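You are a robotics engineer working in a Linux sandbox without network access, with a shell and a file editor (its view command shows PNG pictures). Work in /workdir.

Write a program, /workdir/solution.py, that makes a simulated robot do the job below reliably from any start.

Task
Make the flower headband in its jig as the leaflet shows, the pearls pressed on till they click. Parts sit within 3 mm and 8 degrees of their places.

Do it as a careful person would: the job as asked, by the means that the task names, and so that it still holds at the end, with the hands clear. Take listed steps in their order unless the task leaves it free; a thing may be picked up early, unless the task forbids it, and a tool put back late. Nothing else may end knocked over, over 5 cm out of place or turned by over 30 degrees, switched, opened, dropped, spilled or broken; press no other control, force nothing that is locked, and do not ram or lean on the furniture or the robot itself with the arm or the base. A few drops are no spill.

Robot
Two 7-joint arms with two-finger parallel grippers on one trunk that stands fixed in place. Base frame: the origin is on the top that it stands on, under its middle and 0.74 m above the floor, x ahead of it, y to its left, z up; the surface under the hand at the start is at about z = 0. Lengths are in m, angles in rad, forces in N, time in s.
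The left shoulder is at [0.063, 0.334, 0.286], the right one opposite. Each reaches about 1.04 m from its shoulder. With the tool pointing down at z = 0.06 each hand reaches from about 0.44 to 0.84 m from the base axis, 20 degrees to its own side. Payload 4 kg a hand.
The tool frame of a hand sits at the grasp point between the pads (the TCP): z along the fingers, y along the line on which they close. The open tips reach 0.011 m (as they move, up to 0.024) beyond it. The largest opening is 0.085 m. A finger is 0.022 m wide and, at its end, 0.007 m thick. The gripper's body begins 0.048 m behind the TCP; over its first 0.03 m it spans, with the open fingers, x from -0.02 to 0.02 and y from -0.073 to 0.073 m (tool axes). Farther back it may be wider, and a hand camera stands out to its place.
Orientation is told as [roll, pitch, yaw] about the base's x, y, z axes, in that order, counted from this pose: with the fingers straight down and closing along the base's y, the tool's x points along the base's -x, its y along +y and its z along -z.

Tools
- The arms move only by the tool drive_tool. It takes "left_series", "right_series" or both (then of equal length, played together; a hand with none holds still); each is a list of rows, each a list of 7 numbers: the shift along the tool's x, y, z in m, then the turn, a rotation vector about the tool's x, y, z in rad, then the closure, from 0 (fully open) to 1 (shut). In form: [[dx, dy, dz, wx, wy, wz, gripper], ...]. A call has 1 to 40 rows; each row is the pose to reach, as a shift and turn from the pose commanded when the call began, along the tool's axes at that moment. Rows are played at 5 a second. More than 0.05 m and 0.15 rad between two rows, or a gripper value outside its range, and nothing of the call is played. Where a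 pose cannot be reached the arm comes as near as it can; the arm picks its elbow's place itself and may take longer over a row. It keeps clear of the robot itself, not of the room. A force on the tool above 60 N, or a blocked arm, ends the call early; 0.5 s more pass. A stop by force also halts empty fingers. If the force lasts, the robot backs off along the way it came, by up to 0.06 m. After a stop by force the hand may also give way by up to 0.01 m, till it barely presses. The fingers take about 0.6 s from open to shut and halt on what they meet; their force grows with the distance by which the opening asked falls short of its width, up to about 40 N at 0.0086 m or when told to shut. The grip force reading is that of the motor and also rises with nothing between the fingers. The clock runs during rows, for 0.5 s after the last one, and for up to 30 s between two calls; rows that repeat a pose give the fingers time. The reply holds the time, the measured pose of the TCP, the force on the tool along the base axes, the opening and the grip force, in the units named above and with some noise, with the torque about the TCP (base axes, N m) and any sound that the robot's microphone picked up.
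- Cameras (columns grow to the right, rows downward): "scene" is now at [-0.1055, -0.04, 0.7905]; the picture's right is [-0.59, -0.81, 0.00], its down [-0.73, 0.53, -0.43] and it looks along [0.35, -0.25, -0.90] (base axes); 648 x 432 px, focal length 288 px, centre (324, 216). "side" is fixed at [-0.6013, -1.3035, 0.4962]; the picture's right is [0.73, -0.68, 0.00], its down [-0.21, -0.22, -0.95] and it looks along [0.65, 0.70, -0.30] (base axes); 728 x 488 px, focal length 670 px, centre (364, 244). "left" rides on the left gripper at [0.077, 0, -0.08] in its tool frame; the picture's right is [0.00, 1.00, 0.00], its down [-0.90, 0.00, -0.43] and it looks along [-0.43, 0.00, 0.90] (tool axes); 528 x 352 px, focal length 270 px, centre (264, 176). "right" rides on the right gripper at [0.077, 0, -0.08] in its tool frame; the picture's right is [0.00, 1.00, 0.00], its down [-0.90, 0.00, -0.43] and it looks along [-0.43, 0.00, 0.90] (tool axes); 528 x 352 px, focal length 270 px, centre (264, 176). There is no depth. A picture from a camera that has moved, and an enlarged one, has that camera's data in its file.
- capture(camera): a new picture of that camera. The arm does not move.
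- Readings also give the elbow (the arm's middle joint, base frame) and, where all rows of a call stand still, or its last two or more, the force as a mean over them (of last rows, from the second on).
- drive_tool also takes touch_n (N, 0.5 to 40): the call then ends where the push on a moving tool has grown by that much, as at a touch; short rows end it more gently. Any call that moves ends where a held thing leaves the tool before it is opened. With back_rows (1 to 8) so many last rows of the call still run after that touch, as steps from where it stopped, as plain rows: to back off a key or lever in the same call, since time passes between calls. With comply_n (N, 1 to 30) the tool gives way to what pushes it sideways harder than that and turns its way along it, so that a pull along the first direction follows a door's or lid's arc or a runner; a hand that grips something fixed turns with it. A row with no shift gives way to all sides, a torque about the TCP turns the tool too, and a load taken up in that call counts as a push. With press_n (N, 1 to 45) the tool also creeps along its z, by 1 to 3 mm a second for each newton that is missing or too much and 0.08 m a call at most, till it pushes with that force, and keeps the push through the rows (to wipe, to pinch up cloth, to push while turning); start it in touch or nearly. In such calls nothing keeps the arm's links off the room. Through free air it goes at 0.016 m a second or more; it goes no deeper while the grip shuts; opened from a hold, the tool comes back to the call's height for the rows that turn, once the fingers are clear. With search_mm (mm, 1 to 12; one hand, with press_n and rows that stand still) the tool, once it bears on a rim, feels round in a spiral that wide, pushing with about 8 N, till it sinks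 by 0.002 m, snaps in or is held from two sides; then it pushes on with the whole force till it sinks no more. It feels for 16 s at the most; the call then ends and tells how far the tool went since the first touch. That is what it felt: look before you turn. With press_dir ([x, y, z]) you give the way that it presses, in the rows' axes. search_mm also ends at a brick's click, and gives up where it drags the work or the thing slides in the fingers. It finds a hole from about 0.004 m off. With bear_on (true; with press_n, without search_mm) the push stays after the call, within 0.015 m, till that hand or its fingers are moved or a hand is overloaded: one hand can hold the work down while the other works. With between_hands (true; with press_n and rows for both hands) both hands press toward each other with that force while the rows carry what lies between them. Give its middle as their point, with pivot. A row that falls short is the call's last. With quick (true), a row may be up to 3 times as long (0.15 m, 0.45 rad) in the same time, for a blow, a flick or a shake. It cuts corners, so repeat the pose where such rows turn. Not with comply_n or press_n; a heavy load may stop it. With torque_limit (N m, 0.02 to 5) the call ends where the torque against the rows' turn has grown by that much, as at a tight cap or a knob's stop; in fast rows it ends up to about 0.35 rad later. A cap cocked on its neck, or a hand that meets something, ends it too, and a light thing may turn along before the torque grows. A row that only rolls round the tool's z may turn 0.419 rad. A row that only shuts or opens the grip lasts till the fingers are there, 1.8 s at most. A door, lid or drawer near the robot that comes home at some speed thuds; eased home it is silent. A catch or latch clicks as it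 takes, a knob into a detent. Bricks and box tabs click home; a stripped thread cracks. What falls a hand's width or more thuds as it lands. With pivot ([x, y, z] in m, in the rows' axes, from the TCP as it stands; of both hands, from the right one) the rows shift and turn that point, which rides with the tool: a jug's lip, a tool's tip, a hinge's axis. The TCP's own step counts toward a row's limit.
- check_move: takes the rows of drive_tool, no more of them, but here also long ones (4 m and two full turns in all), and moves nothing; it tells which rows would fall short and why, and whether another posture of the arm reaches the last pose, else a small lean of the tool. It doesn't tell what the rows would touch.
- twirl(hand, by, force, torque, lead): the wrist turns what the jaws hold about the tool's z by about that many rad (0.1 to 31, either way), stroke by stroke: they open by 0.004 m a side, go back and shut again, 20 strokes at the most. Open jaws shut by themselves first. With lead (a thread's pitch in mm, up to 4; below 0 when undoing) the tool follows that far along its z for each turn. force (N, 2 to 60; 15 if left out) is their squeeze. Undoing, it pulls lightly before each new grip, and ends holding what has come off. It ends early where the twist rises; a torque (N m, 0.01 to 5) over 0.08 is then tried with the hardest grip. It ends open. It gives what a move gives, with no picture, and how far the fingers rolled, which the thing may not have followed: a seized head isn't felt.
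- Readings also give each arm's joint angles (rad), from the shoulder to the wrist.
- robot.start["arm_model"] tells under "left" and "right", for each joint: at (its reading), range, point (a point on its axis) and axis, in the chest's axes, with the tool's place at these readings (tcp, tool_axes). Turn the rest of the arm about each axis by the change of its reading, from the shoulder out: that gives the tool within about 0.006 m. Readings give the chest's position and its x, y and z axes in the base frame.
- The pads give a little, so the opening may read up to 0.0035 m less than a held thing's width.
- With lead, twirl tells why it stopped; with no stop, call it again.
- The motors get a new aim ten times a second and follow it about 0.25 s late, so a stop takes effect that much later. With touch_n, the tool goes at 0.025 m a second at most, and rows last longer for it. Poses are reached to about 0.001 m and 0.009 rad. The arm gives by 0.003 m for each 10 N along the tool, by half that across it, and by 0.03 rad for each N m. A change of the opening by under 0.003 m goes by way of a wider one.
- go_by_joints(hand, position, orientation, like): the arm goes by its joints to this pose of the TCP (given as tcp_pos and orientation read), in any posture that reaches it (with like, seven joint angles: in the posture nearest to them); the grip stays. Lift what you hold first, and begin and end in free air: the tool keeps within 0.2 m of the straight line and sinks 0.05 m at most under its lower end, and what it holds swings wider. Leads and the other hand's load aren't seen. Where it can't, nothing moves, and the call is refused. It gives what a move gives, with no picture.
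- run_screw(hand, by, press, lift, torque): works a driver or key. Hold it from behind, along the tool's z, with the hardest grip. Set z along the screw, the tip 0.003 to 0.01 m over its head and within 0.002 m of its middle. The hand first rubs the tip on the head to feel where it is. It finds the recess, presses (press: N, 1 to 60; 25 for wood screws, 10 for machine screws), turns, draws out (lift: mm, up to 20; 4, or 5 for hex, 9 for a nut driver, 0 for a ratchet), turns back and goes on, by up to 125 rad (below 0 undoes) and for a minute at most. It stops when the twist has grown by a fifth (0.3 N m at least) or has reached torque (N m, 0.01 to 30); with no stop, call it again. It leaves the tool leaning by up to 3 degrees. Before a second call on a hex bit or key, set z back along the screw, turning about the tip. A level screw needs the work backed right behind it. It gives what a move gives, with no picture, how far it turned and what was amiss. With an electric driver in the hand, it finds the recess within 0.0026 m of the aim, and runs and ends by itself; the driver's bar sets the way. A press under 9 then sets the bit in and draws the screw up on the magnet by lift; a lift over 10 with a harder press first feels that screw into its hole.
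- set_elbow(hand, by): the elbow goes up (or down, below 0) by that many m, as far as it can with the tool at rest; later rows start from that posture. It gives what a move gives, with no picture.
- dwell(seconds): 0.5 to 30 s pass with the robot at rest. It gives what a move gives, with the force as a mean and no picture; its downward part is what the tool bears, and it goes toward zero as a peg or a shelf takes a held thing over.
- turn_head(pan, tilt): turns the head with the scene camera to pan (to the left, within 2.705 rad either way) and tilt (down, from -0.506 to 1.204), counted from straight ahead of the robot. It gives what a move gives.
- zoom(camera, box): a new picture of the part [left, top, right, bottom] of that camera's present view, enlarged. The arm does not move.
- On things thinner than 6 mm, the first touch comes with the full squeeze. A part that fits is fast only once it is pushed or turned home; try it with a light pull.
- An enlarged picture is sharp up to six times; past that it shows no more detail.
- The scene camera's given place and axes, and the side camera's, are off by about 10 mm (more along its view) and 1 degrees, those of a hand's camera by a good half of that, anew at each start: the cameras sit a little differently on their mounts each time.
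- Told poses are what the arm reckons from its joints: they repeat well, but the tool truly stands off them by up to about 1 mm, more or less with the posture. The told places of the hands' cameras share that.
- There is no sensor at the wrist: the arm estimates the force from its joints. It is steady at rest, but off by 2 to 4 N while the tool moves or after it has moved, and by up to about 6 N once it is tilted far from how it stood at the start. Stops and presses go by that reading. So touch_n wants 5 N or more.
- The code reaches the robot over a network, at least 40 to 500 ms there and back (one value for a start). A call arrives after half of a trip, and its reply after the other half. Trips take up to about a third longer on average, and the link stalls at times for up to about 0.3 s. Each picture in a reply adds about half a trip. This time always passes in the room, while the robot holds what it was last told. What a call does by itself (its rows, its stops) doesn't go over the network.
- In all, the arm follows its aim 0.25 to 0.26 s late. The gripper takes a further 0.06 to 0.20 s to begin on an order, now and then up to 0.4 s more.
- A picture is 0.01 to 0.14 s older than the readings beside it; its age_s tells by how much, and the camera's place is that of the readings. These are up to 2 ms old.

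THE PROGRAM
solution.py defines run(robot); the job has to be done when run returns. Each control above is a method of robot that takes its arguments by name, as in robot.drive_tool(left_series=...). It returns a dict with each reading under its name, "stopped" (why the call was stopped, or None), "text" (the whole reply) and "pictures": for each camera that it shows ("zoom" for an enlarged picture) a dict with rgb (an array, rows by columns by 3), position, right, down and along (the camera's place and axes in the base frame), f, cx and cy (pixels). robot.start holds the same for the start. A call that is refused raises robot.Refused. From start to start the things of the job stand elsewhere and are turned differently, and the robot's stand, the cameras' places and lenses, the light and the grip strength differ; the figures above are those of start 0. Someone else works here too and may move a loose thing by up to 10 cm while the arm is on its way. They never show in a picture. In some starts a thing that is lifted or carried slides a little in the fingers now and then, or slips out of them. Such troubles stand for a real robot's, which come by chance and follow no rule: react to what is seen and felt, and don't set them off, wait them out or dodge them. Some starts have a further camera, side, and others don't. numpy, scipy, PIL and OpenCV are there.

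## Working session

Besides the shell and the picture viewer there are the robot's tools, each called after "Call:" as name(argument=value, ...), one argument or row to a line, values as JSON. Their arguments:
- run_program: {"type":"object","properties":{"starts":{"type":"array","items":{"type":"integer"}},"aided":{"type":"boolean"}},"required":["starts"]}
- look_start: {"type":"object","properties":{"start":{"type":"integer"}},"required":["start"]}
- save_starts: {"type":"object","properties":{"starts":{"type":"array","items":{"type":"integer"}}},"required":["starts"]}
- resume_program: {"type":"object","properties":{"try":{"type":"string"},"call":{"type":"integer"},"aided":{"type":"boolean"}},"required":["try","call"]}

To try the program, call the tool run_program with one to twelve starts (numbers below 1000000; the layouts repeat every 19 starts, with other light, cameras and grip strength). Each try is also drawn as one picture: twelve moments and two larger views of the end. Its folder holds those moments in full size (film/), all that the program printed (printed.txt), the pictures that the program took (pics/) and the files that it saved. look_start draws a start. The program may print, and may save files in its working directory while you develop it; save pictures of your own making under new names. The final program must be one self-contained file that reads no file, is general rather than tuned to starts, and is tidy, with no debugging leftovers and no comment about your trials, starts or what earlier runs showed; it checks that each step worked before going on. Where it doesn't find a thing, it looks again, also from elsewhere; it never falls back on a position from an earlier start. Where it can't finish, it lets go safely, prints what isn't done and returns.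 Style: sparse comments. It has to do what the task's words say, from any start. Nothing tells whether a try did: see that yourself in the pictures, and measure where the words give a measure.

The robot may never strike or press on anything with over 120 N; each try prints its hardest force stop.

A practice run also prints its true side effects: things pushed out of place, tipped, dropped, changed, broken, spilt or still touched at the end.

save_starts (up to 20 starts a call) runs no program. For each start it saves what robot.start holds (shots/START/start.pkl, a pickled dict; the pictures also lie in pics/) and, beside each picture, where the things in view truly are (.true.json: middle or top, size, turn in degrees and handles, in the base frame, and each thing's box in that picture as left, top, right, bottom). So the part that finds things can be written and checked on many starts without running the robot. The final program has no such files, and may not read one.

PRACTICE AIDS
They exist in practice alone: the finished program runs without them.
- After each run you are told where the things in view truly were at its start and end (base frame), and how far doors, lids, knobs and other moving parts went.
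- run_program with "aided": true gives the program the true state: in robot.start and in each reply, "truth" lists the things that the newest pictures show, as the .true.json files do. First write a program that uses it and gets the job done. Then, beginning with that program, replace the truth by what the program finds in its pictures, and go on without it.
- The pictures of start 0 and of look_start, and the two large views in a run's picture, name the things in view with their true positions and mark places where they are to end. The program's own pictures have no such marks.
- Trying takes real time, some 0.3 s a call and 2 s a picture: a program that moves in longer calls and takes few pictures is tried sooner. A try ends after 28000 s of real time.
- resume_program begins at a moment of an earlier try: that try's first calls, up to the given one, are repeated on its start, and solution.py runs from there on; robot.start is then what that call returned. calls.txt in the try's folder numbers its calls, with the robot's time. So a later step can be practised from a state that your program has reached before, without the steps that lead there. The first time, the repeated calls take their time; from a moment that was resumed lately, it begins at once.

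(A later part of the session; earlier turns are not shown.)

```bash
cd /workdir && cat src/a_head.py src/b_view.py
```

```text
"""Makes the flower headband in its jig: band, three layers of petal rings, three pearls."""
from collections import namedtuple
from contextlib import suppress
import itertools

import cv2
import numpy as np
from scipy.ndimage import map_coordinates
from scipy.spatial.transform import Rotation

pi = np.pi
deg = np.radians
UP = np.array([0.0, 0.0, 1.0])

# The kit. The jig and the band share a frame: origin in the arc's centre, x to the middle post.
JIG_TOP = 0.012
PLATE = (-0.073, 0.094, -0.094, 0.094)
ARC_R, ARC_HALF_WIDTH, ARC_END = 0.062, 0.002, deg(138)
PINS = [(0.0553, 0), (-0.0234, 0.0504), (-0.0234, -0.0504), (-0.0496, 0.038), (-0.0496, -0.038)]
PIN_R, PIN_H = 0.004, 0.012
BAND_H, PAD_R, POST_R, POST_RING = 0.014, 0.0145, 0.0025, 0.077
POSTS = {'left': (deg(44), 0.032), 'middle': (0.0, 0.038), 'right': (deg(-44), 0.032)}
RING_H, PEARL_R, PEARL_FOOT = 0.006, 0.008, 0.007
UNDERSIDE_MOUTH_R = 0.00365
PEARL_PROFILE = np.array([(0.006, -0.007), (0.0078, -0.004), (0.00817, -0.0006), (0.0074, 0.0029), (0.0048, 0.0058), (0, 0.007)])
# Roughly, a pearl is a ball with a flat cut off it, and the hole in that.
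BALL_R, BALL_DROP, FLAT_R, HOLE_R = 0.0082, 0.0011, 0.0059, 0.0028
BOARD_TOP, PEDESTAL = 0.012, 0.020
STRIP = (0.150, 0.045)
LEAFLET_W, LEAFLET_H, LEAFLET_LEAN = 0.42, 0.265, 0.125
WALL_BEHIND_JIG, NEXT_LEAFLETS = 0.42, (0.15, 0.5)

# A petal ends in half an ellipse, cap; across is the ring's width between the fingers.
Ring = namedtuple('Ring', 'petals tip cap across')
RINGS = {
    'green': Ring(8, 0.0289, (0.0052, 0.0066), 0.0533), 'pink': Ring(6, 0.0241, (0.0045, 0.0070), 0.0437),
    'purple': Ring(5, 0.0211, (0.0039, 0.0060), 0.0380), 'blue': Ring(5, 0.0211, (0.0039, 0.0060), 0.0380),
    'white': Ring(8, 0.0161, (0.0030, 0.0037), 0.0295), 'yellow': Ring(6, 0.0145, (0.0027, 0.0042), 0.0266)}
HUES = {'green': (115, 35), 'pink': (335, 28), 'band': (335, 28), 'purple': (268, 24),
        'blue': (210, 17), 'yellow': (62, 20), 'wood': (31, 13)}

# The leaflet's steps 3 to 6. Each ring has a petal pointing to the jig's right.
STEPS = [('blue', 'right'), ('purple', 'left'), ('green', 'middle'),
         ('yellow', 'right'), ('yellow', 'left'), ('pink', 'middle'), ('white', 'middle'),
         ('pearl', 'right'), ('pearl', 'left'), ('pearl', 'middle')]
PETAL_YAW = -pi / 2


class Trouble(Exception):
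    pass


def wrap(a, period=2 * pi):
    return (a + period / 2) % period - period / 2


def norm(v):
    return np.linalg.norm(v, axis=-1)


def heading(a):
    return np.stack([np.cos(a), np.sin(a), np.zeros_like(a)], -1)


def turn(rotvec):
    return Rotation.from_rotvec(rotvec).as_matrix()


def square_to(axes):
    """Rotations that have these z axes."""
    u = np.cross(axes, [0.6, 0.64, 0.48])
    u /= norm(u)[..., None]
    return np.stack([u, np.cross(axes, u), axes], -1)


def circle(count):
    return heading(np.linspace(0, 2 * pi, count, endpoint=False))


def frame(position=(0, 0, 0), rotation=None, yaw=0.0):
    T = np.eye(4)
    T[:3, :3] = turn(UP * yaw) if rotation is None else rotation
    T[:3, 3] = position
    return T


def inv(T):
    return frame(-T[:3, :3].T @ T[:3, 3], T[:3, :3].T)


def apply(T, points):
    return np.asarray(points) @ T[:3, :3].T + T[:3, 3]


def shifted(T, shift):
    return frame(T[:3, 3] + shift, T[:3, :3])


def nudged(T, step):
    return T @ frame(step[:3], turn(step[3:]))


def rotvec_of(T):
    return Rotation.from_matrix(T[:3, :3]).as_rotvec()


def step_to(start, end):
    gap = inv(start) @ end
    return np.r_[gap[:3, 3], rotvec_of(gap)]


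def yaw_of(T):
    return np.arctan2(T[..., 1, 0] - T[..., 0, 1], T[..., 0, 0] + T[..., 1, 1])


def tilt_of(T):
    return np.arccos(np.clip(T[..., 2, 2], -1, 1))


def ramp(x, low, high):
    return np.clip((x - low) / (high - low), 0, 1)


def post_foot(post):
    return POST_RING * heading(POSTS[post][0])


def foot_of(kind):
    """How far a part's underside lies below the origin of its frame."""
    return {'band': 0.0, 'pearl': PEARL_FOOT}.get(kind, RING_H / 2)


def radius_of(kind):
    return RINGS[kind].tip if kind in RINGS else {'band': POST_RING + PAD_R, 'pearl': PEARL_R}[kind]


def half_height(kind, pose):
    return foot_of(kind) + (kind in RINGS) * radius_of(kind) * np.sin(tilt_of(pose))


def like_turns(kind):
    """The turns about its axis that leave a part looking the same."""
    count = RINGS[kind].petals if kind in RINGS else {'band': 1, 'pearl': 24}[kind]
    return np.arange(count) * 2 * pi / count


# ---------------------------------------------------------------- pictures

def grey_of(rgb):
    """The colour that this camera gives the grey table."""
    px = rgb[::3, ::3].reshape(-1, 3).astype(float)
    px = px[(px.min(1) > 50) & (px.max(1) < 250)]
    if len(px) < 100:
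        return np.full(3, 170.0)
    chroma = np.log(px[:, [0, 2]] / px[:, [1]])
    centre = np.zeros(2)
    for radius in (0.25, 0.12, 0.06, 0.04):
        distance = norm(chroma - centre)
        near = distance <= max(radius, np.percentile(distance, 2))
        centre = np.median(chroma[near], 0)
    return np.exp([centre[0], 0, centre[1]]) * np.median(px[near, 1])


class View:
    """A picture with the camera's corrected pose, and maps of how much each pixel looks like a part."""

    def __init__(self, picture, grey, fix=np.zeros(6)):
        balance = np.stack([np.interp(np.arange(256), [0, level, 255], [0, 1, 255 / grey.mean()]) for level in grey], 1)
        self.rgb = balance.astype(np.float32)[picture['rgb'], [0, 1, 2]]
        u, _, vt = np.linalg.svd(np.array([picture['right'], picture['down'], picture['along']], float).T)
        self.told = frame(picture['position'], u @ vt)
        self.pose = nudged(self.told, fix)
        self.f = picture['f']
        self.centre = np.array([picture['cx'], picture['cy']]) - 0.5
        self.size = np.array(self.rgb.shape[1::-1])
        self.hand = None
        self.maps = {}

    @property
    def eye(self):
        return self.pose[:3, 3]

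    def project(self, points, pose=None):
        local = apply(inv(self.pose if pose is None else pose), points)
        return self.f * local[..., :2] / np.maximum(local[..., 2:], 1e-6) + self.centre

    def rays(self, pixels):
        xy = (np.asarray(pixels, float) - self.centre) / self.f
        return np.concatenate([xy, np.ones_like(xy[..., :1])], -1) @ self.pose[:3, :3].T

    def at_height(self, point, z):
        return self.eye + (point - self.eye) * (z - self.eye[2]) / (point[2] - self.eye[2])

    def inside(self, pixels, margin=1):
        return np.all((pixels >= margin) & (pixels <= self.size - 1 - margin), -1)

    def shows(self, points):
        seen = self.inside(self.project(points))
        return seen if self.hand is None else seen & ~behind_fingers(points, self.eye, *self.hand)

    def sample(self, name, pixels):
        return map_coordinates(self.map(name), [pixels[..., 1], pixels[..., 0]], order=1, mode='nearest')

    def contrast(self, name, within, without):
        if name == 'any':
            return norm(np.stack([self.sample(k, within) - self.sample(k, without) for k in range(3)], -1))
        return self.sample(name, within) - self.sample(name, without)

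    def map(self, name):
        if name not in self.maps:
            smooth = cv2.GaussianBlur(self.rgb, (0, 0), 0.7)
            low, high = smooth.min(2), smooth.max(2)
            if name in HUES:
                hue, saturation, _ = cv2.split(cv2.cvtColor(smooth, cv2.COLOR_RGB2HSV))
                middle, half = HUES[name]
                least = {'blue': 0.3, 'pink': 0.08, 'band': 0.08}.get(name, 0.15)
                value = (ramp(abs(wrap(hue - middle, 360)), half + 7, half - 7)
                         * ramp(saturation, least, least + 0.2) * ramp(high, 0.2, 0.4))
            elif name == 'white':
                value = np.maximum(2 * low - high, 0)
            elif name == 'light':
                value = smooth.mean(2)
            else:
                value = np.sqrt(smooth[..., name])
            self.maps[name] = value.astype(np.float32)
        return self.maps[name]


def tip_reach(width):
    """How far the fingertips stand beyond the TCP at this opening."""
    return np.sqrt(0.0575 ** 2 - (width / 2 - 0.0056) ** 2) - 0.033


def behind_fingers(points, eye, tool, width):
    to_tool = inv(tool)
    start, end = apply(to_tool, eye), apply(to_tool, points)
    rise = np.maximum(end[..., 2] - start[2], 1e-6)
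    hidden = np.zeros(end.shape[:-1], bool)
    tip = tip_reach(width) + 0.002
    for z in np.linspace(tip, tip - 0.07, 15):
        p = start + (end - start) * np.minimum((z - start[2]) / rise, 1)[..., None]
        linkage = z < tip - 0.039
        inner = min(width / 2 - 0.0005, 0.058 + z)
        outer, half = (0.075, 0.021) if linkage else (width / 2 + 0.016, 0.0125)
        hidden |= (p[..., 2] < tip) & (abs(p[..., 0]) < half) & (abs(p[..., 1]) > inner) & (abs(p[..., 1]) < outer)
    return hidden


class Plan:
    """A view laid flat on a level plane."""

    def __init__(self, view, z, centre, half, step, leaflet=None):
        self.view, self.step = view, step
        offsets = np.arange(-half, half, step)
        x, y = np.meshgrid(centre[0] + offsets, centre[1] + offsets)
        self.points = np.stack([x, y, np.full_like(x, z)], -1)
        self.pixels = view.project(self.points).astype(np.float32)
        self.known = view.inside(self.pixels)
        if leaflet is not None:
            self.known &= ~behind_leaflet(self.points, view.eye, leaflet)
        self.grain = norm(view.eye - [centre[0], centre[1], z]) / view.f

    def map(self, name):
        image = self.view.map(name)
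        if self.step > 1.5 * self.grain:
            image = cv2.GaussianBlur(image, (0, 0), 0.4 * self.step / self.grain)
        return cv2.remap(image, self.pixels[..., 0], self.pixels[..., 1], cv2.INTER_LINEAR) * self.known

    def mean(self, image, inner, outer):
        n = int(outer / self.step) + 1
        r = np.hypot(*np.mgrid[-n:n + 1, -n:n + 1]) * self.step
        kernel = ((r >= inner) & (r <= outer)).astype(np.float32)
        return cv2.filter2D(image.astype(np.float32), -1, kernel / kernel.sum(), borderType=cv2.BORDER_CONSTANT)

    def morph(self, image, operation, radius):
        n = 2 * round(radius / self.step) + 1
        return cv2.morphologyEx(image, operation, cv2.getStructuringElement(cv2.MORPH_ELLIPSE, (n, n)))

    def sample(self, image, points):
        cells = (points[..., :2] - self.points[0, 0, :2]) / self.step
        return map_coordinates(image.astype(np.float32), [cells[..., 1], cells[..., 0]], order=1)

    def peaks(self, score, least, apart, most=12):
        n = 2 * int(apart / self.step) + 1
        rows, cols = np.nonzero((score >= cv2.dilate(score, np.ones((n, n)))) & (score > least))
        found = []
        for i in np.argsort(-score[rows, cols]):
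            p = self.points[rows[i], cols[i]]
            if all(norm(p - q) > apart for _, q in found):
                found.append((float(score[rows[i], cols[i]]), p))
            if len(found) == most:
                break
        return found


def behind_leaflet(points, eye, leaflet):
    start, end = apply(inv(leaflet), eye), apply(inv(leaflet), points)
    normal = np.array([LEAFLET_H, 0, -LEAFLET_LEAN])
    a, b = start @ normal, end @ normal
    hit = start + (end - start) * (a / np.minimum(a - b, -1e-9))[..., None]
    return (b > -0.002) & (abs(hit[..., 1]) < LEAFLET_W / 2 + 0.012) & (hit[..., 2] < LEAFLET_H + 0.01)


# ---------------------------------------------------------------- finding things roughly

def turned(points, yaws):
    c, s = np.cos(yaws)[..., None], np.sin(yaws)[..., None]
    x, y, z = np.asarray(points, float).T
    return np.stack([c * x - s * y, s * x + c * y, z + 0 * c], -1)


def plate_edges(count=12):
    x0, x1, y0, y1 = PLATE
    t = np.linspace(0.06, 0.94, count)
    xs, ys, one = x0 + (x1 - x0) * t, y0 + (y1 - y0) * t, np.ones(count)
    sides = [(x0 * one, ys, pi), (x1 * one, ys, 0), (xs, y0 * one, -pi / 2), (xs, y1 * one, pi / 2)]
    return (np.vstack([np.c_[x, y, 0 * one] for x, y, _ in sides]),
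            np.vstack([heading(a * one) for _, _, a in sides]))


def spot_jig(view, centre, half):
    plan = Plan(view, JIG_TOP, centre, half, 0.0015)
    light = plan.map('white')
    ground = cv2.morphologyEx(light, cv2.MORPH_OPEN, np.ones((7, 7)))
    line = ramp((light - ground) / (ground + 0.2), 0.1, 0.35) * (ground > 0.3)
    line = cv2.dilate(line, np.ones((3, 3)))
    score = plan.mean(line, ARC_R - 0.0015, ARC_R + 0.0015) - 0.6 * (
        plan.mean(line, 0.025, 0.05) + plan.mean(line, 0.070, 0.076))
    yaws = deg(np.arange(0, 360, 2.0))
    angles = deg(np.arange(-178, 180, 4.0))
    pattern = np.where(abs(angles) < ARC_END, 1.0, -2.0) / np.sum(abs(angles) < ARC_END)
    edge, out = plate_edges()
    found = []
    for value, p in plan.peaks(score, 0.22, 0.03, 4):
        arc = plan.sample(line, p + turned(ARC_R * heading(angles), yaws)) @ pattern
        within, beyond = (plan.sample(ground, p + turned(edge + d * out, yaws)) for d in (-0.006, 0.010))
        fit = arc + 0.7 * np.mean(ramp((beyond - within) / (within + 0.1), 0.05, 0.2) * (within > 0.3), 1)
        if fit.max() > 0.6:
            found.append((fit.max(), frame(p, yaw=yaws[fit.argmax()])))
    return sorted(found, key=lambda item: -item[0])


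def spot_leaflet(view, jig):
    """The frame at the middle of the leaflet's lower edge, x pointing behind it."""
    across = np.linspace(-0.48, 0.48, 17) * LEAFLET_W
    up = np.linspace(0.1, 0.7, 7)[:, None] * [LEAFLET_LEAN, 0, LEAFLET_H]
    slope, side = np.array([LEAFLET_LEAN, 0, LEAFLET_H]) * 0.03, np.array([0, LEAFLET_W / 2, 0])
    foot = np.c_[0 * across, across, 0 * across]
    paper = np.vstack([foot + slope, up + 0.97 * side, up - 0.97 * side])
    around = np.vstack([foot - [0.008, 0, 0], up + 1.05 * side, up - 1.05 * side])
    light = cv2.dilate(view.map('white'), np.ones((3, 3)))

    def level(points, image):
        pixels = view.project(points)
        cols, rows = np.clip(pixels.round(), 0, view.size - 1).astype(int).transpose(3, 0, 1, 2)
        return np.where(view.inside(pixels), image[rows, cols], np.nan)

    best = np.array([0.2, 0.0, 0.0])
    for spans, steps in (((0.12, 0.2, 0.5), (0.008, 0.016, 0.04)), ((0.008, 0.016, 0.04), (0.002, 0.003, 0.008))):
        xs, ys, yaws = (np.arange(b - s, b + s + 1e-9, d) for b, s, d in zip(best, spans, steps))
        places = apply(jig, [(x, y, -JIG_TOP) for x in xs for y in ys])[:, None, None]
        rise = (level(places + turned(paper, yaws + yaw_of(jig)), light)
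                - level(places + turned(around, yaws + yaw_of(jig)), view.map('white')))
        score = np.mean(np.clip(np.nan_to_num(rise), -0.1, 0.25), -1) / 0.25
        i, k = np.unravel_index(score.argmax(), score.shape)
        best = np.array([xs[i // len(ys)], ys[i % len(ys)], yaws[k]])
    return score.max(), jig @ frame([best[0], best[1], -JIG_TOP], yaw=best[2])


def spot_band(view, centre, half, z, leaflet):
    plan = Plan(view, z + BAND_H / 2, centre, half, 0.002, leaflet)
    pink = plan.map('band')
    wide = cv2.dilate(pink, np.ones((3, 3)))
    yaws = deg(np.arange(0, 360, 2.0))
    pads = np.vstack([post_foot(post) + 0.009 * circle(8) for post in POSTS])
    arc = ARC_R * heading(np.linspace(-ARC_END, ARC_END, 40))
    clear = np.vstack([0.042 * circle(8), ARC_R * heading(deg(np.arange(152, 210, 8.0))),
                       0.082 * heading(deg(np.r_[-22, 22, 75:290:30]))])
    found = []
    for _, p in plan.peaks(plan.mean(wide, 0.059, 0.065) - plan.mean(wide, 0, 0.045), 0.25, 0.02, 4):
        fit = sum(weight * plan.sample(image, p + turned(points, yaws)).mean(1)
                  for weight, image, points in ((0.5, pink, pads), (0.5, wide, arc), (-1, pink, clear)))
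        if fit.max() > 0.45:
            found.append((fit.max(), frame([p[0], p[1], z], yaw=yaws[fit.argmax()])))
    return sorted(found, key=lambda item: -item[0])


def spot_rings(view, kind, centre, half, z, leaflet):
    """Patches of the ring's colour and size; the clearer their petals, the higher they rank."""
    ring = RINGS[kind]
    plan = Plan(view, z, centre, half, max(0.001, half / 300), leaflet)
    like = colour = plan.map(kind)
    if kind == 'white':
        like = ramp(plan.morph(colour, cv2.MORPH_TOPHAT, 1.2 * ring.tip), 0.05, 0.35) * ramp(colour, 0.7, 1.0)
    solid = plan.morph(like, cv2.MORPH_CLOSE, 0.004)
    score = plan.mean(solid, 0, 0.8 * ring.tip) - plan.mean(solid, 1.15 * ring.tip, 1.5 * ring.tip)
    angles = np.linspace(0, 2 * pi, 96, endpoint=False)
    rim = ring.tip * heading(angles)
    nearby = np.array([(x, y, 0) for x in range(-2, 3) for y in range(-2, 3)]) * 0.05 * ring.tip
    found = []
    for value, p in plan.peaks(score, 0.25, ring.tip, 20):
        within, beyond = (np.percentile(plan.sample(colour, p + share * rim), 78) for share in (0.5, 1.35))
        if within < beyond + 0.1:
            continue
        around = plan.sample(like, p + nearby[:, None, None] + np.linspace(0.72, 1.08, 10)[:, None, None] * rim)
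        around = (around[:, :-2] + around[:, 1:-1] + around[:, 2:]) / 3
        petals = np.mean(around * np.exp(1j * ring.petals * angles), -1)
        clarity = abs(petals) / (around.std(-1) + 0.04)
        best = np.unravel_index(clarity.argmax(), clarity.shape)
        p = p + nearby[best[0]] * (clarity[best] > 0.35)
        found.append((value * clarity[best], frame(p, yaw=np.angle(petals[best]) / ring.petals)))
    return sorted(found, key=lambda item: -item[0])


def band_outline():
    return np.vstack([ARC_R * heading(np.linspace(-ARC_END, ARC_END, 50))] + [post_foot(post) + 0.012 * circle(10) for post in POSTS])


def bare_spots(view, band):
    """Poses near the band's in which it would lie on the bare table."""
    plan = Plan(view, 0, band[:3, 3], 0.22, 0.002)
    light = plan.map('light')
    bare = (plan.map('white') > 0.8 * light) & (abs(light - 0.9) < 0.45) & view.shows(plan.points)
    bare |= plan.morph(plan.map('band'), cv2.MORPH_DILATE, 0.008) > 0.3
    roomy = plan.mean(bare, 0, 0.014)
    spots = [frame(band[:3, 3] * (1, 1, 0) + d * way, yaw=yaw_of(band) + yaw)
             for yaw in deg([0, 45, -45, 90, -90]) for d in (0.04, 0.08) for way in circle(8)]
    return [spot for spot in spots if plan.sample(roomy, apply(spot, band_outline())).min() > 0.9]


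def boards_near(view, centre):
    plan = Plan(view, BOARD_TOP, centre, 0.06, 0.003)
    return plan.points[plan.mean(plan.map('wood') > 0.5, 0, 0.012) > 0.5]


def strip_outlines(view, centre, half, leaflet):
    """The narrow wooden strip on which the pearls come."""
    plan = Plan(view, BOARD_TOP, centre, half, 0.002, leaflet)
    wood = cv2.morphologyEx((plan.map('wood') > 0.5).astype(np.uint8), cv2.MORPH_CLOSE, np.ones((5, 5)))
    outlines = [cv2.convexHull(plan.points[outline[:, 0, 1], outline[:, 0, 0], :2].astype(np.float32))
                for outline in cv2.findContours(wood, cv2.RETR_EXTERNAL, cv2.CHAIN_APPROX_SIMPLE)[0]]
    return [outline for outline in outlines if np.all(abs(np.sort(cv2.minAreaRect(outline)[1])[::-1] - STRIP) < (0.02, 0.016))]


def spot_pearls(view, centre, half, z, leaflet):
    """Pale spots that are whiter or lighter than all round them; those on the strip rank first."""
    plan = Plan(view, z, centre, half, max(0.001, half / 300), leaflet)
    maps = plan.map('white'), plan.map('light')
    score = np.max([plan.mean(image, 0, 0.006) - plan.mean(image, 0.0105, 0.014) for image in maps], 0)
    inside, outside = np.vstack([0.003 * circle(24), 0.0055 * circle(24)]), 0.012 * circle(24)
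    strips = strip_outlines(view, centre, half + 0.1, leaflet)
    found = []
    for _, p in plan.peaks(score * (plan.mean(plan.known, 0, 0.012) > 0.95), 0.12, 0.012, 80):
        bodies = [np.percentile(plan.sample(image, p + inside), 35) for image in maps]
        rise = max(body - np.percentile(plan.sample(image, p + outside), 80) for body, image in zip(bodies, maps))
        if rise > 0.08 and bodies[0] > 0.6 * max(bodies[1], 0.8):
            on_strip = any(cv2.pointPolygonTest(strip, p[:2].tolist(), True) > -0.008 for strip in strips)
            found.append((rise + 3 * on_strip, frame(p)))
    return sorted(found, key=lambda item: -item[0])
```

```bash
cd /workdir && cat src/c_fit.py src/d_arm.py
```

```text
# ---------------------------------------------------------------- measuring things exactly

Shape = namedtuple('Shape', 'feature outline')
Fit = namedtuple('Fit', 'pose share fix')


def prism(points, normals, low, high):
    def outline(eye):
        away = np.sum((points - eye) * normals, 1) > 0
        return points + UP * np.where(away, high, low)[:, None], normals, np.cross(UP, normals)
    return outline


def band_shape():
    arc = heading(np.linspace(-ARC_END + 0.03, ARC_END - 0.03, 130))
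    rim = heading(np.linspace(-2.2, 2.2, 50))
    points = [(ARC_R + ARC_HALF_WIDTH) * arc, (ARC_R - ARC_HALF_WIDTH) * arc]
    normals = [arc, -arc]
    free = np.all([norm(points[0] - post_foot(post)) > PAD_R + 0.002 for post in POSTS], 0)
    points[0], normals[0] = points[0][free], arc[free]
    for post, (angle, _) in POSTS.items():
        normals.append(turned(rim, np.array(angle)))
        points.append(post_foot(post) + PAD_R * normals[-1])
    for side in (1, -1):
        points.append((ARC_R + np.linspace(-0.001, 0.001, 6))[:, None] * heading(side * ARC_END))
        normals.append(np.tile(heading(side * (ARC_END + pi / 2)), (6, 1)))
    return Shape('band', prism(np.vstack(points), np.vstack(normals), 0.0005, BAND_H - 0.0005))


def ring_shape(kind):
    ring = RINGS[kind]
    (long, wide), half = ring.cap, heading(np.linspace(-1.35, 1.35, 17))
    yaws = like_turns(kind)
    points = turned(half * [long, wide, 0] + [ring.tip - long, 0, 0], yaws).reshape(-1, 3)
    normals = turned(half * [wide, long, 0], yaws).reshape(-1, 3)
    normals /= norm(normals)[:, None]

    def outline(eye):
        # The outline runs where the sight line grazes the rounded edge.
        surface = np.cross(points - eye, np.cross(UP, normals)) * np.copysign(1, eye[2])
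        surface /= norm(surface)[:, None]
        return points + 0.45 * RING_H * (surface - normals), surface, np.cross(points - eye, surface) / norm(eye)
    return Shape(kind, outline)


def pearl_outline(eye):
    axes = square_to(eye / norm(eye))
    normals = circle(72) @ axes.T
    grazing = normals + axes[:, 2] * PEARL_R / norm(eye)
    rims = heading(np.arctan2(grazing[:, 1], grazing[:, 0]))[:, None] * PEARL_PROFILE[:, :1] + UP * PEARL_PROFILE[:, 1:]
    farthest = np.argmax(np.sum(rims * grazing[:, None], -1), 1)
    return rims[np.arange(len(rims)), farthest], normals, np.cross(axes[:, 2], normals)


def arc_shape():
    arc = heading(np.linspace(-ARC_END + 0.06, ARC_END - 0.06, 110))
    normals = np.vstack([arc, -arc])
    return Shape('light', prism(ARC_R * np.vstack([arc, arc]) + ARC_HALF_WIDTH * normals, normals, 0, 0))


def plate_outline(eye):
    edge, out = plate_edges(24)
    away = np.sum((edge - eye) * out, 1) > 0
    return edge[away], -out[away], np.cross(UP, out[away])


SHAPES = {'arc': arc_shape(), 'plate': Shape('light', plate_outline), 'band': band_shape(),
          'pearl': Shape('white', pearl_outline), **{kind: ring_shape(kind) for kind in RINGS}}
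GRAIN = 0.000125
CAMERA_DOUBT = np.array([0.005, 0.005, 0.008, 0.012, 0.012, 0.012])


def find_edges(view, shape, pose, reach, covered):
    """Seeks the shape's outline within reach of where the pose puts it."""
    local, normals, tangents = shape.outline(apply(inv(pose), view.eye))
    points = apply(pose, local)
    shown = view.shows(points) & ~hidden_by(points, view.eye, covered)
    local, points, normals, tangents = local[shown], points[shown], normals[shown], tangents[shown]
    pixels = view.project(points)
    along = view.project(apply(pose, local + 1e-4 * tangents)) - pixels
    across = np.c_[along[:, 1], -along[:, 0]] / norm(along)[:, None]
    gain = np.sum(across * (view.project(apply(pose, local + 1e-4 * normals)) - pixels), 1)
    across *= np.sign(gain)[:, None]
    metres = norm(points - view.eye) / view.f
    steps = np.linspace(-1, 1, 61)
    span = np.maximum(reach / metres, 3.0)[:, None]
    probes = pixels[:, None] + (span * steps)[..., None] * across[:, None]
    gap = np.maximum(span / 20, 1.5)[..., None] * across[:, None]
    drop = view.contrast(shape.feature, probes - gap, probes + gap)
    best = np.argmax(drop * (1 - 0.4 * steps ** 2), 1)
    peak = drop[np.arange(len(best)), best]
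    weight = np.maximum(drop - 0.6 * peak[:, None], 0) * (abs(steps - steps[best][:, None]) * span < np.maximum(span / 10, 2))
    offset = span[:, 0] * (weight @ steps) / (weight.sum(1) + 1e-9)
    found = pixels + offset[:, None] * across
    good = (peak > 0.08) & (best > 0) & (best < len(steps) - 1) & view.inside(found, 2)
    return local[good], found[good], across[good] * metres[good, None], len(local)


def hidden_by(points, eye, discs):
    hidden = np.zeros(len(points), bool)
    for centre, radius in discs:
        cross = eye + (points - eye) * ((centre[2] - eye[2]) / (points[:, 2] - eye[2]))[:, None]
        hidden |= norm(cross - centre) < radius
    return hidden


def refine(kind, views, pose, spread, reach=0.003, least=0.0007, fix=None, covered=(), shaded=False):
    """Fits a part's pose to its outline in the views; with fix, the camera's mounting too.

    spread is the doubt about the given pose, in its own axes: three shifts and three turns.
    """
    shape = SHAPES[kind]
    doubt = np.maximum(np.r_[spread, CAMERA_DOUBT if fix is not None else []], 1e-7)
    x = np.r_[np.zeros(6), fix if fix is not None else []] / doubt

    def moved(x):
        return nudged(pose, (x * doubt)[:6])

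    def misses(x, edges):
        part, out = moved(x), []
        for view, (local, found, across, _) in zip(views, edges):
            camera = view.pose if fix is None else nudged(view.told, (x * doubt)[6:])
            out.append(np.sum((view.project(apply(part, local), camera) - found) * across, 1))
        return np.concatenate(out)

    for window in [*np.maximum(reach * np.array([1, 0.6, 0.3]), 2 * least), 1.6 * least, least]:
        # A part's own colour tells its outline from others; any change of colour places it more exactly.
        if (window < 2 * least and shape.feature != 'light') or (shaded and shape.feature == 'white'):
            shape = shape._replace(feature='any')
        edges = [find_edges(view, shape, moved(x), window, covered) for view in views]
        trust = np.concatenate([np.full(len(e[0]), min(1, 30 / max(len(e[0]), 1))) for e in edges]) / 1e-4 ** 2
        for scale in (window / 2, window / 3, window / 4, window / 4):
            miss = misses(x, edges)
            slopes = np.stack([misses(x + 1e-3 * e, edges) - miss for e in np.eye(len(x))], 1) / 1e-3
            weighted = slopes.T * trust / (1 + (miss / scale) ** 2) ** 2
            x = x - np.linalg.solve(weighted @ slopes + np.eye(len(x)), weighted @ miss + x)
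        if fix is not None:
            for view in views:
                view.pose = nudged(view.told, (x * doubt)[6:])
    share = np.sum(abs(misses(x, edges)) < 0.0004) / max(sum(e[3] for e in edges), 20)
    return Fit(moved(x), share, (x * doubt)[6:])


def measure(kind, view, pose, reach, covered=(), depth=0.004, needed=0.68, free=False):
    """The part's pose near the given one. Unless free, its height and tilt stand if the picture agrees with them."""
    turnable = 0.1 * (kind != 'pearl')
    yaws = np.array([0, 1, -1]) * like_turns(kind)[1] / 3 if kind in RINGS else [0]
    for shaded, tiltable, yaw in itertools.product((False, True), (0, turnable), yaws):
        fit = refine(kind, [view], pose @ frame(yaw=yaw), [depth] * 3 + [tiltable, tiltable, turnable], reach,
                     covered=covered, shaded=shaded)
        if fit.share > (0.5 if kind == 'band' else needed) and norm((fit.pose - pose)[:3, 3]) < 0.008 + 2 * depth:
            break
    else:
        return None
    close = dict(reach=0, covered=covered, shaded=True)
    gap = inv(pose) @ refine(kind, [view], fit.pose, [depth] * 3 + [turnable] * 3, **close).pose
    if tilt_of(gap) > min(0.002 / radius_of(kind), deg(4.5)):
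        return pose @ gap
    gap = frame(gap[:3, 3], yaw=yaw_of(gap))
    if free:
        return pose @ gap
    agrees = abs(gap[2, 3]) < (0.002 if kind == 'pearl' else 0.0015)
    gap[2, 3] *= not agrees
    return refine(kind, [view], pose @ gap, [0.002, 0.002, 0.002 * (not agrees), 0, 0, turnable], **close).pose


def ring_posture(kind, views, centre, covered):
    """The best fit of a ring that may lean any way."""
    leans = [np.zeros(3)] + [deg(tilt) * heading(deg(a)) for tilt in (25, 50, 85) for a in range(tilt, 360 + tilt, 45)]
    trials = [frame(centre, turn(lean) @ turn(UP * like_turns(kind)[1] * third / 3)) for lean in leans for third in range(3)]
    fits = [refine(kind, views, trial, [0.01] * 3 + [0.25] * 3, 0.004, covered=covered) for trial in trials]
    best = max(fits, key=lambda fit: fit.share)
    return best._replace(pose=best.pose @ frame(rotation=turn([pi * (best.pose[2, 2] < 0), 0, 0])))


def shows_underside(view, pose):
    """Whether a ring's hole ends in the wide mouth that only its underside has."""
    offsets = np.linspace(-0.0015, 0.0015, 13)
    centres = np.array([[(x, y, RING_H / 2)] for x in offsets for y in offsets])
    within, without = (view.project(apply(pose, centres + (UNDERSIDE_MOUTH_R + d) * circle(36))) for d in (-0.0003, 0.0003))
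    return np.percentile(view.contrast('any', within, without), 20, axis=1).max() > 0.08


def edges_about(view, point, half):
    """A plane through the point, square to the line of sight, and a map of how near an edge each spot on it is."""
    plane = frame(point, square_to((point - view.eye) / norm(point - view.eye)))
    x, y = np.meshgrid(*[np.arange(-half, half, GRAIN)] * 2)
    pixels = view.project(apply(plane, np.stack([x, y, 0 * x], -1)))
    image = cv2.GaussianBlur(np.stack([view.sample(k, pixels) for k in range(3)], -1), (0, 0), 1.0)
    edges = cv2.Canny(np.clip(190 * image, 0, 255).astype(np.uint8), 8, 16, L2gradient=True)
    return plane, np.exp(-np.minimum(cv2.distanceTransform(~edges, cv2.DIST_L2, 5) * GRAIN / 0.0003, 5) ** 2)


def find_ball(view, point, reach):
    """The centre of a pale ball of a pearl's size near the point, or None."""
    plane, edges = edges_about(view, point, reach + 0.01)
    radii = np.hypot(*np.meshgrid(*[np.arange(-0.01, 0.01, GRAIN)] * 2))
    found = []
    for scale in np.linspace(0.91, 1.21, 11):
        rim = (abs(radii - scale * BALL_R) < 0.0001).astype(np.float32)
        _, share, _, cell = cv2.minMaxLoc(cv2.matchTemplate(edges, rim / rim.sum(), cv2.TM_CCORR))
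        found.append((share, scale, apply(plane, [*(np.array(cell) * GRAIN - reach), 0])))
    share, scale, centre = max(found, key=lambda item: item[0])
    body = view.project(centre + np.vstack([r * circle(24) for r in (0.003, 0.005, 0.007)]) @ plane[:3, :3].T)
    pale = np.median(view.sample('white', body) / (view.sample('light', body) + 1e-6)) > 0.5
    return view.eye + (centre - view.eye) / scale if share > 0.58 and pale else None


def pearl_support(view, centre, axes):
    """For each way that a pearl's top may point: how much of its ball, flat and hole would show, and how much does."""
    plane, edges = edges_about(view, centre, 0.012)
    axes = axes @ plane[:3, :3]
    spokes, middle = np.einsum('nij,kj->nki', square_to(axes), circle(48)), (BALL_DROP - PEARL_FOOT) * axes[:, None]
    ball, flat, hole = BALL_R * circle(48) + 0 * middle, middle + FLAT_R * spokes, middle + HOLE_R * spokes
    facing = np.tile(ramp(axes[:, 2:], 0.05, 0.3), 48)
    uncut = np.sum((ball - middle) * axes[:, None], -1) > 0
    weights = np.hstack([uncut, 0.7 * np.maximum(facing, flat[..., 2] < 0), 0.5 * facing])
    points = np.hstack([ball, flat, hole])
    cells = (points[..., :2] / (1 + points[..., 2:] / norm(centre - view.eye)) + 0.012) / GRAIN
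    cols, rows = np.moveaxis(cells.round().astype(int), -1, 0)
    shifts = itertools.product(range(-6, 7), repeat=2)
    return weights.sum(1), np.max([np.sum(weights * edges[rows + i, cols + j], 1) for i, j in shifts], 0)


def pearl_posture(views, centre):
    """The pose of a pearl that may lie any way up, or None if the views don't agree on one."""
    sightings = [(view, find_ball(view, centre, 0.012)) for view in views]
    sightings = [(view, point) for view, point in sightings if point is not None]
    if len(sightings) < 2:
        return None
    rays = np.array([(point - view.eye) / norm(point - view.eye) for view, point in sightings])
    across = np.eye(3) - 0.999 * rays[:, :, None] * rays[:, None]
    centre = np.linalg.solve(across.sum(0), sum(A @ point for A, (_, point) in zip(across, sightings)))
    heights = np.linspace(1, -1, 1200)
    axes = np.sqrt(1 - heights ** 2)[:, None] * heading(2.4 * np.arange(len(heights))) + heights[:, None] * UP
    due, shown = np.mean([pearl_support(view, centre, axes) for view, _ in sightings], 0)
    # A slight tilt hardly shows, and a pearl doesn't rest at one.
    best = np.argmax(shown - 0.6 * due + 2.5 * (heights == 1))
    return frame(centre + BALL_DROP * axes[best], square_to(axes[best])) if shown[best] > 0.7 * due[best] else None


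# ---------------------------------------------------------------- the arms

DOWN = np.diag([-1.0, 1.0, -1.0, 1.0])
MOUNT = frame([0.077, 0, -0.0804], turn([0, deg(-25.5), 0]) @ turn(UP * pi / 2))
WRIST = np.array([0, 0, -0.3095, 1])
NEAREST, FARTHEST, MOST_TWIST = 0.257, 0.722, 2.85
FULL_OPENING, FINGER_HALF = 0.085, 0.011


def pointing(position, yaw, lean=0.0):
    """The tool's pose with the fingers down, leaning about the line on which they close."""
    return frame(position, turn(UP * yaw) @ turn([0, lean, 0])) @ DOWN


def line(start, end, stride=0.04):
    step = step_to(start, end)
    count = int(max(norm(step[:3]) / stride, norm(step[3:]) / 0.13)) + 1
    return [nudged(start, step * (i + 1) / count) for i in range(count)]


def zoom_box(picture, camera, centre, radius):
    local = apply(inv(camera), centre)
    size = np.array(picture['rgb'].shape[1::-1])
    half = size / size[1] * np.clip(picture['f'] * radius / local[2], size[1] / 12, size[1] / 2)
    middle = np.clip(picture['f'] * local[:2] / local[2] + [picture['cx'], picture['cy']], half, size - half)
    return np.r_[middle - half, middle + half].tolist()


class Arm:
    def __init__(self, robot, side):
        self.robot, self.side = robot, side
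        self.outward = 1 if side == 'left' else -1
        start = robot.start
        points = start['arm_model'][side]['point']
        self.shoulder = np.add(start['chest position'], [points[0][0], points[0][1], points[1][2]])
        self.picture = start['pictures'][side]
        self.grey, self.fix = grey_of(self.picture['rgb']), np.zeros(6)
        self.offset, self.looks = np.zeros(3), 0
        self.read(start)
        self.mount = inv(self.pose) @ View(self.picture, self.grey).told
        if norm(step_to(MOUNT, self.mount)) < 0.006:
            self.mount = MOUNT
        self.aim = self.pose
        self.opening = FULL_OPENING
        self.jig = self.grip = self.held = None
        self.heard = ''

    def read(self, reply):
        side = self.side
        self.told = dict(position=list(reply[side + '_tcp_pos']), orientation=list(reply[side + '_orientation']))
        rotation = Rotation.from_euler('xyz', self.told['orientation']).as_matrix()
        self.pose = frame(self.offset + self.told['position'], rotation) @ DOWN
        self.width, self.joints = reply[side + '_width'], list(reply[side + '_joint angles'])

    def bearing(self, poses):
        out = (poses @ WRIST)[..., :3] - self.shoulder
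        return np.arctan2(out[..., 1], out[..., 0])

    def twist(self, poses):
        """About the last joint's angle: 0 with the camera facing the arm's own foot."""
        return wrap(yaw_of(poses @ DOWN) - self.bearing(poses) - pi)

    def present_twist(self):
        joint = -self.outward * self.joints[6]
        return joint + wrap(self.twist(self.aim) - joint)

    def is_wound_up(self):
        return abs(self.joints[2]) > 1.0 or self.joints[5] < 0

    def unwind(self):
        """Turns the shoulder and the wrist back from the ends of their range, high above the table."""
        self.rise(max(0.35 - self.aim[2, 3], 0), 0.04)
        first, last = -self.outward * self.bearing(self.pose), -self.outward * self.twist(self.pose)
        with suppress(self.robot.Refused):
            self.read(self.robot.go_by_joints(hand=self.side, like=[float(first), 0, 0, 1.6, 0, 1.6, float(last)], **self.told))
            self.aim = self.pose

    def rows(self, poses, short=True):
        closure = float(np.clip(1 - self.opening / FULL_OPENING, 0, 1))
        rows = [np.zeros(6)]
        for step in (step_to(self.aim, pose) for pose in poses):
            if norm(step[3:] - rows[-1][3:]) > pi:
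                step[3:] *= 1 - 2 * pi / norm(step[3:])
            gap = step - rows[-1]
            count = int(short * max(norm(gap[:3]) / 0.049, norm(gap[3:]) / 0.147)) + 1
            rows += list(np.linspace(rows[-1], step, count + 1)[1:])
        return {self.side + '_series': [[*row.tolist(), closure] for row in rows[1:]]}

    def can_follow(self, poses):
        picks = np.unique(np.linspace(0, len(poses) - 1, 40).round().astype(int))
        try:
            reply = self.robot.check_move(**self.rows([poses[i] for i in picks], short=False))
        except self.robot.Refused:
            return False
        return 'every row is in reach' in reply['text']

    def drive(self, poses, **options):
        """Plays the poses and tells whether the tool got to the last one."""
        for part in np.array_split(np.array(poses), (len(poses) + 19) // 20):
            way = (part[-1] - self.aim)[:3, 3]
            reply = self.robot.drive_tool(**self.rows(part), **options)
            self.read(reply)
            self.heard += str(reply.get('heard', ''))
            miss = step_to(part[-1], self.pose)
            arrived = not reply['stopped'] and 'press_n' not in options and norm(miss[:3]) < 0.008 and norm(miss[3:]) < 0.04
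            if arrived:
                # Rows count from the commanded pose, which isn't told: each free move corrects the guess at it.
                self.aim = nudged(part[-1], 0.6 * miss * (not options and norm(way) > 0.003))
            elif 'touch_n' in options and 'on the line' in str(reply['stopped']):
                self.aim = shifted(part[-1], way * ((self.pose - part[-1])[:3, 3] @ way) / (way @ way))
            else:
                self.aim = self.pose
            if self.held is not None and not self.is_holding():
                raise Trouble('it slipped out of the fingers')
            if not arrived:
                return False
        return True

    def go(self, pose, stride=0.04, **options):
        return self.drive(line(self.aim, pose, stride) + [pose], **options)

    def rise(self, by, stride=0.015, **options):
        return self.go(shifted(self.aim, UP * by), stride, **options)

    def set_opening(self, opening):
        self.opening = min(opening, FULL_OPENING)
        self.drive([self.aim] * 3)

    def is_holding(self):
        return abs(self.width - self.grip.width) < 0.0035

    def take(self, grip):
        """Closes on a part that lies as the grip expects."""
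        self.grip = grip
        self.set_opening(grip.width - 0.009)
        if not self.is_holding():
            self.set_opening(grip.gape)
            raise Trouble('the fingers did not get it')
        self.held = inv(grip.hold)

    def let_go(self):
        self.held = None
        self.set_opening(self.grip.width + 0.008)

    def look(self, centre=None, radius=None):
        if centre is None:
            picture = self.robot.capture(camera=self.side)['pictures'][self.side]
        else:
            box = zoom_box(self.picture, nudged(self.pose @ self.mount, self.fix), centre, radius)
            picture = self.robot.zoom(camera=self.side, box=box)['pictures']['zoom']
        view = View(picture, self.grey, self.fix)
        view.hand = (view.told @ inv(self.mount), self.width)
        # The tool's readings stand a little off the camera's; everything is reckoned by the camera's.
        self.looks += 1
        self.offset = self.offset + (view.hand[0] - self.pose)[:3, 3] / self.looks
        self.pose = view.hand[0]
        return view
```

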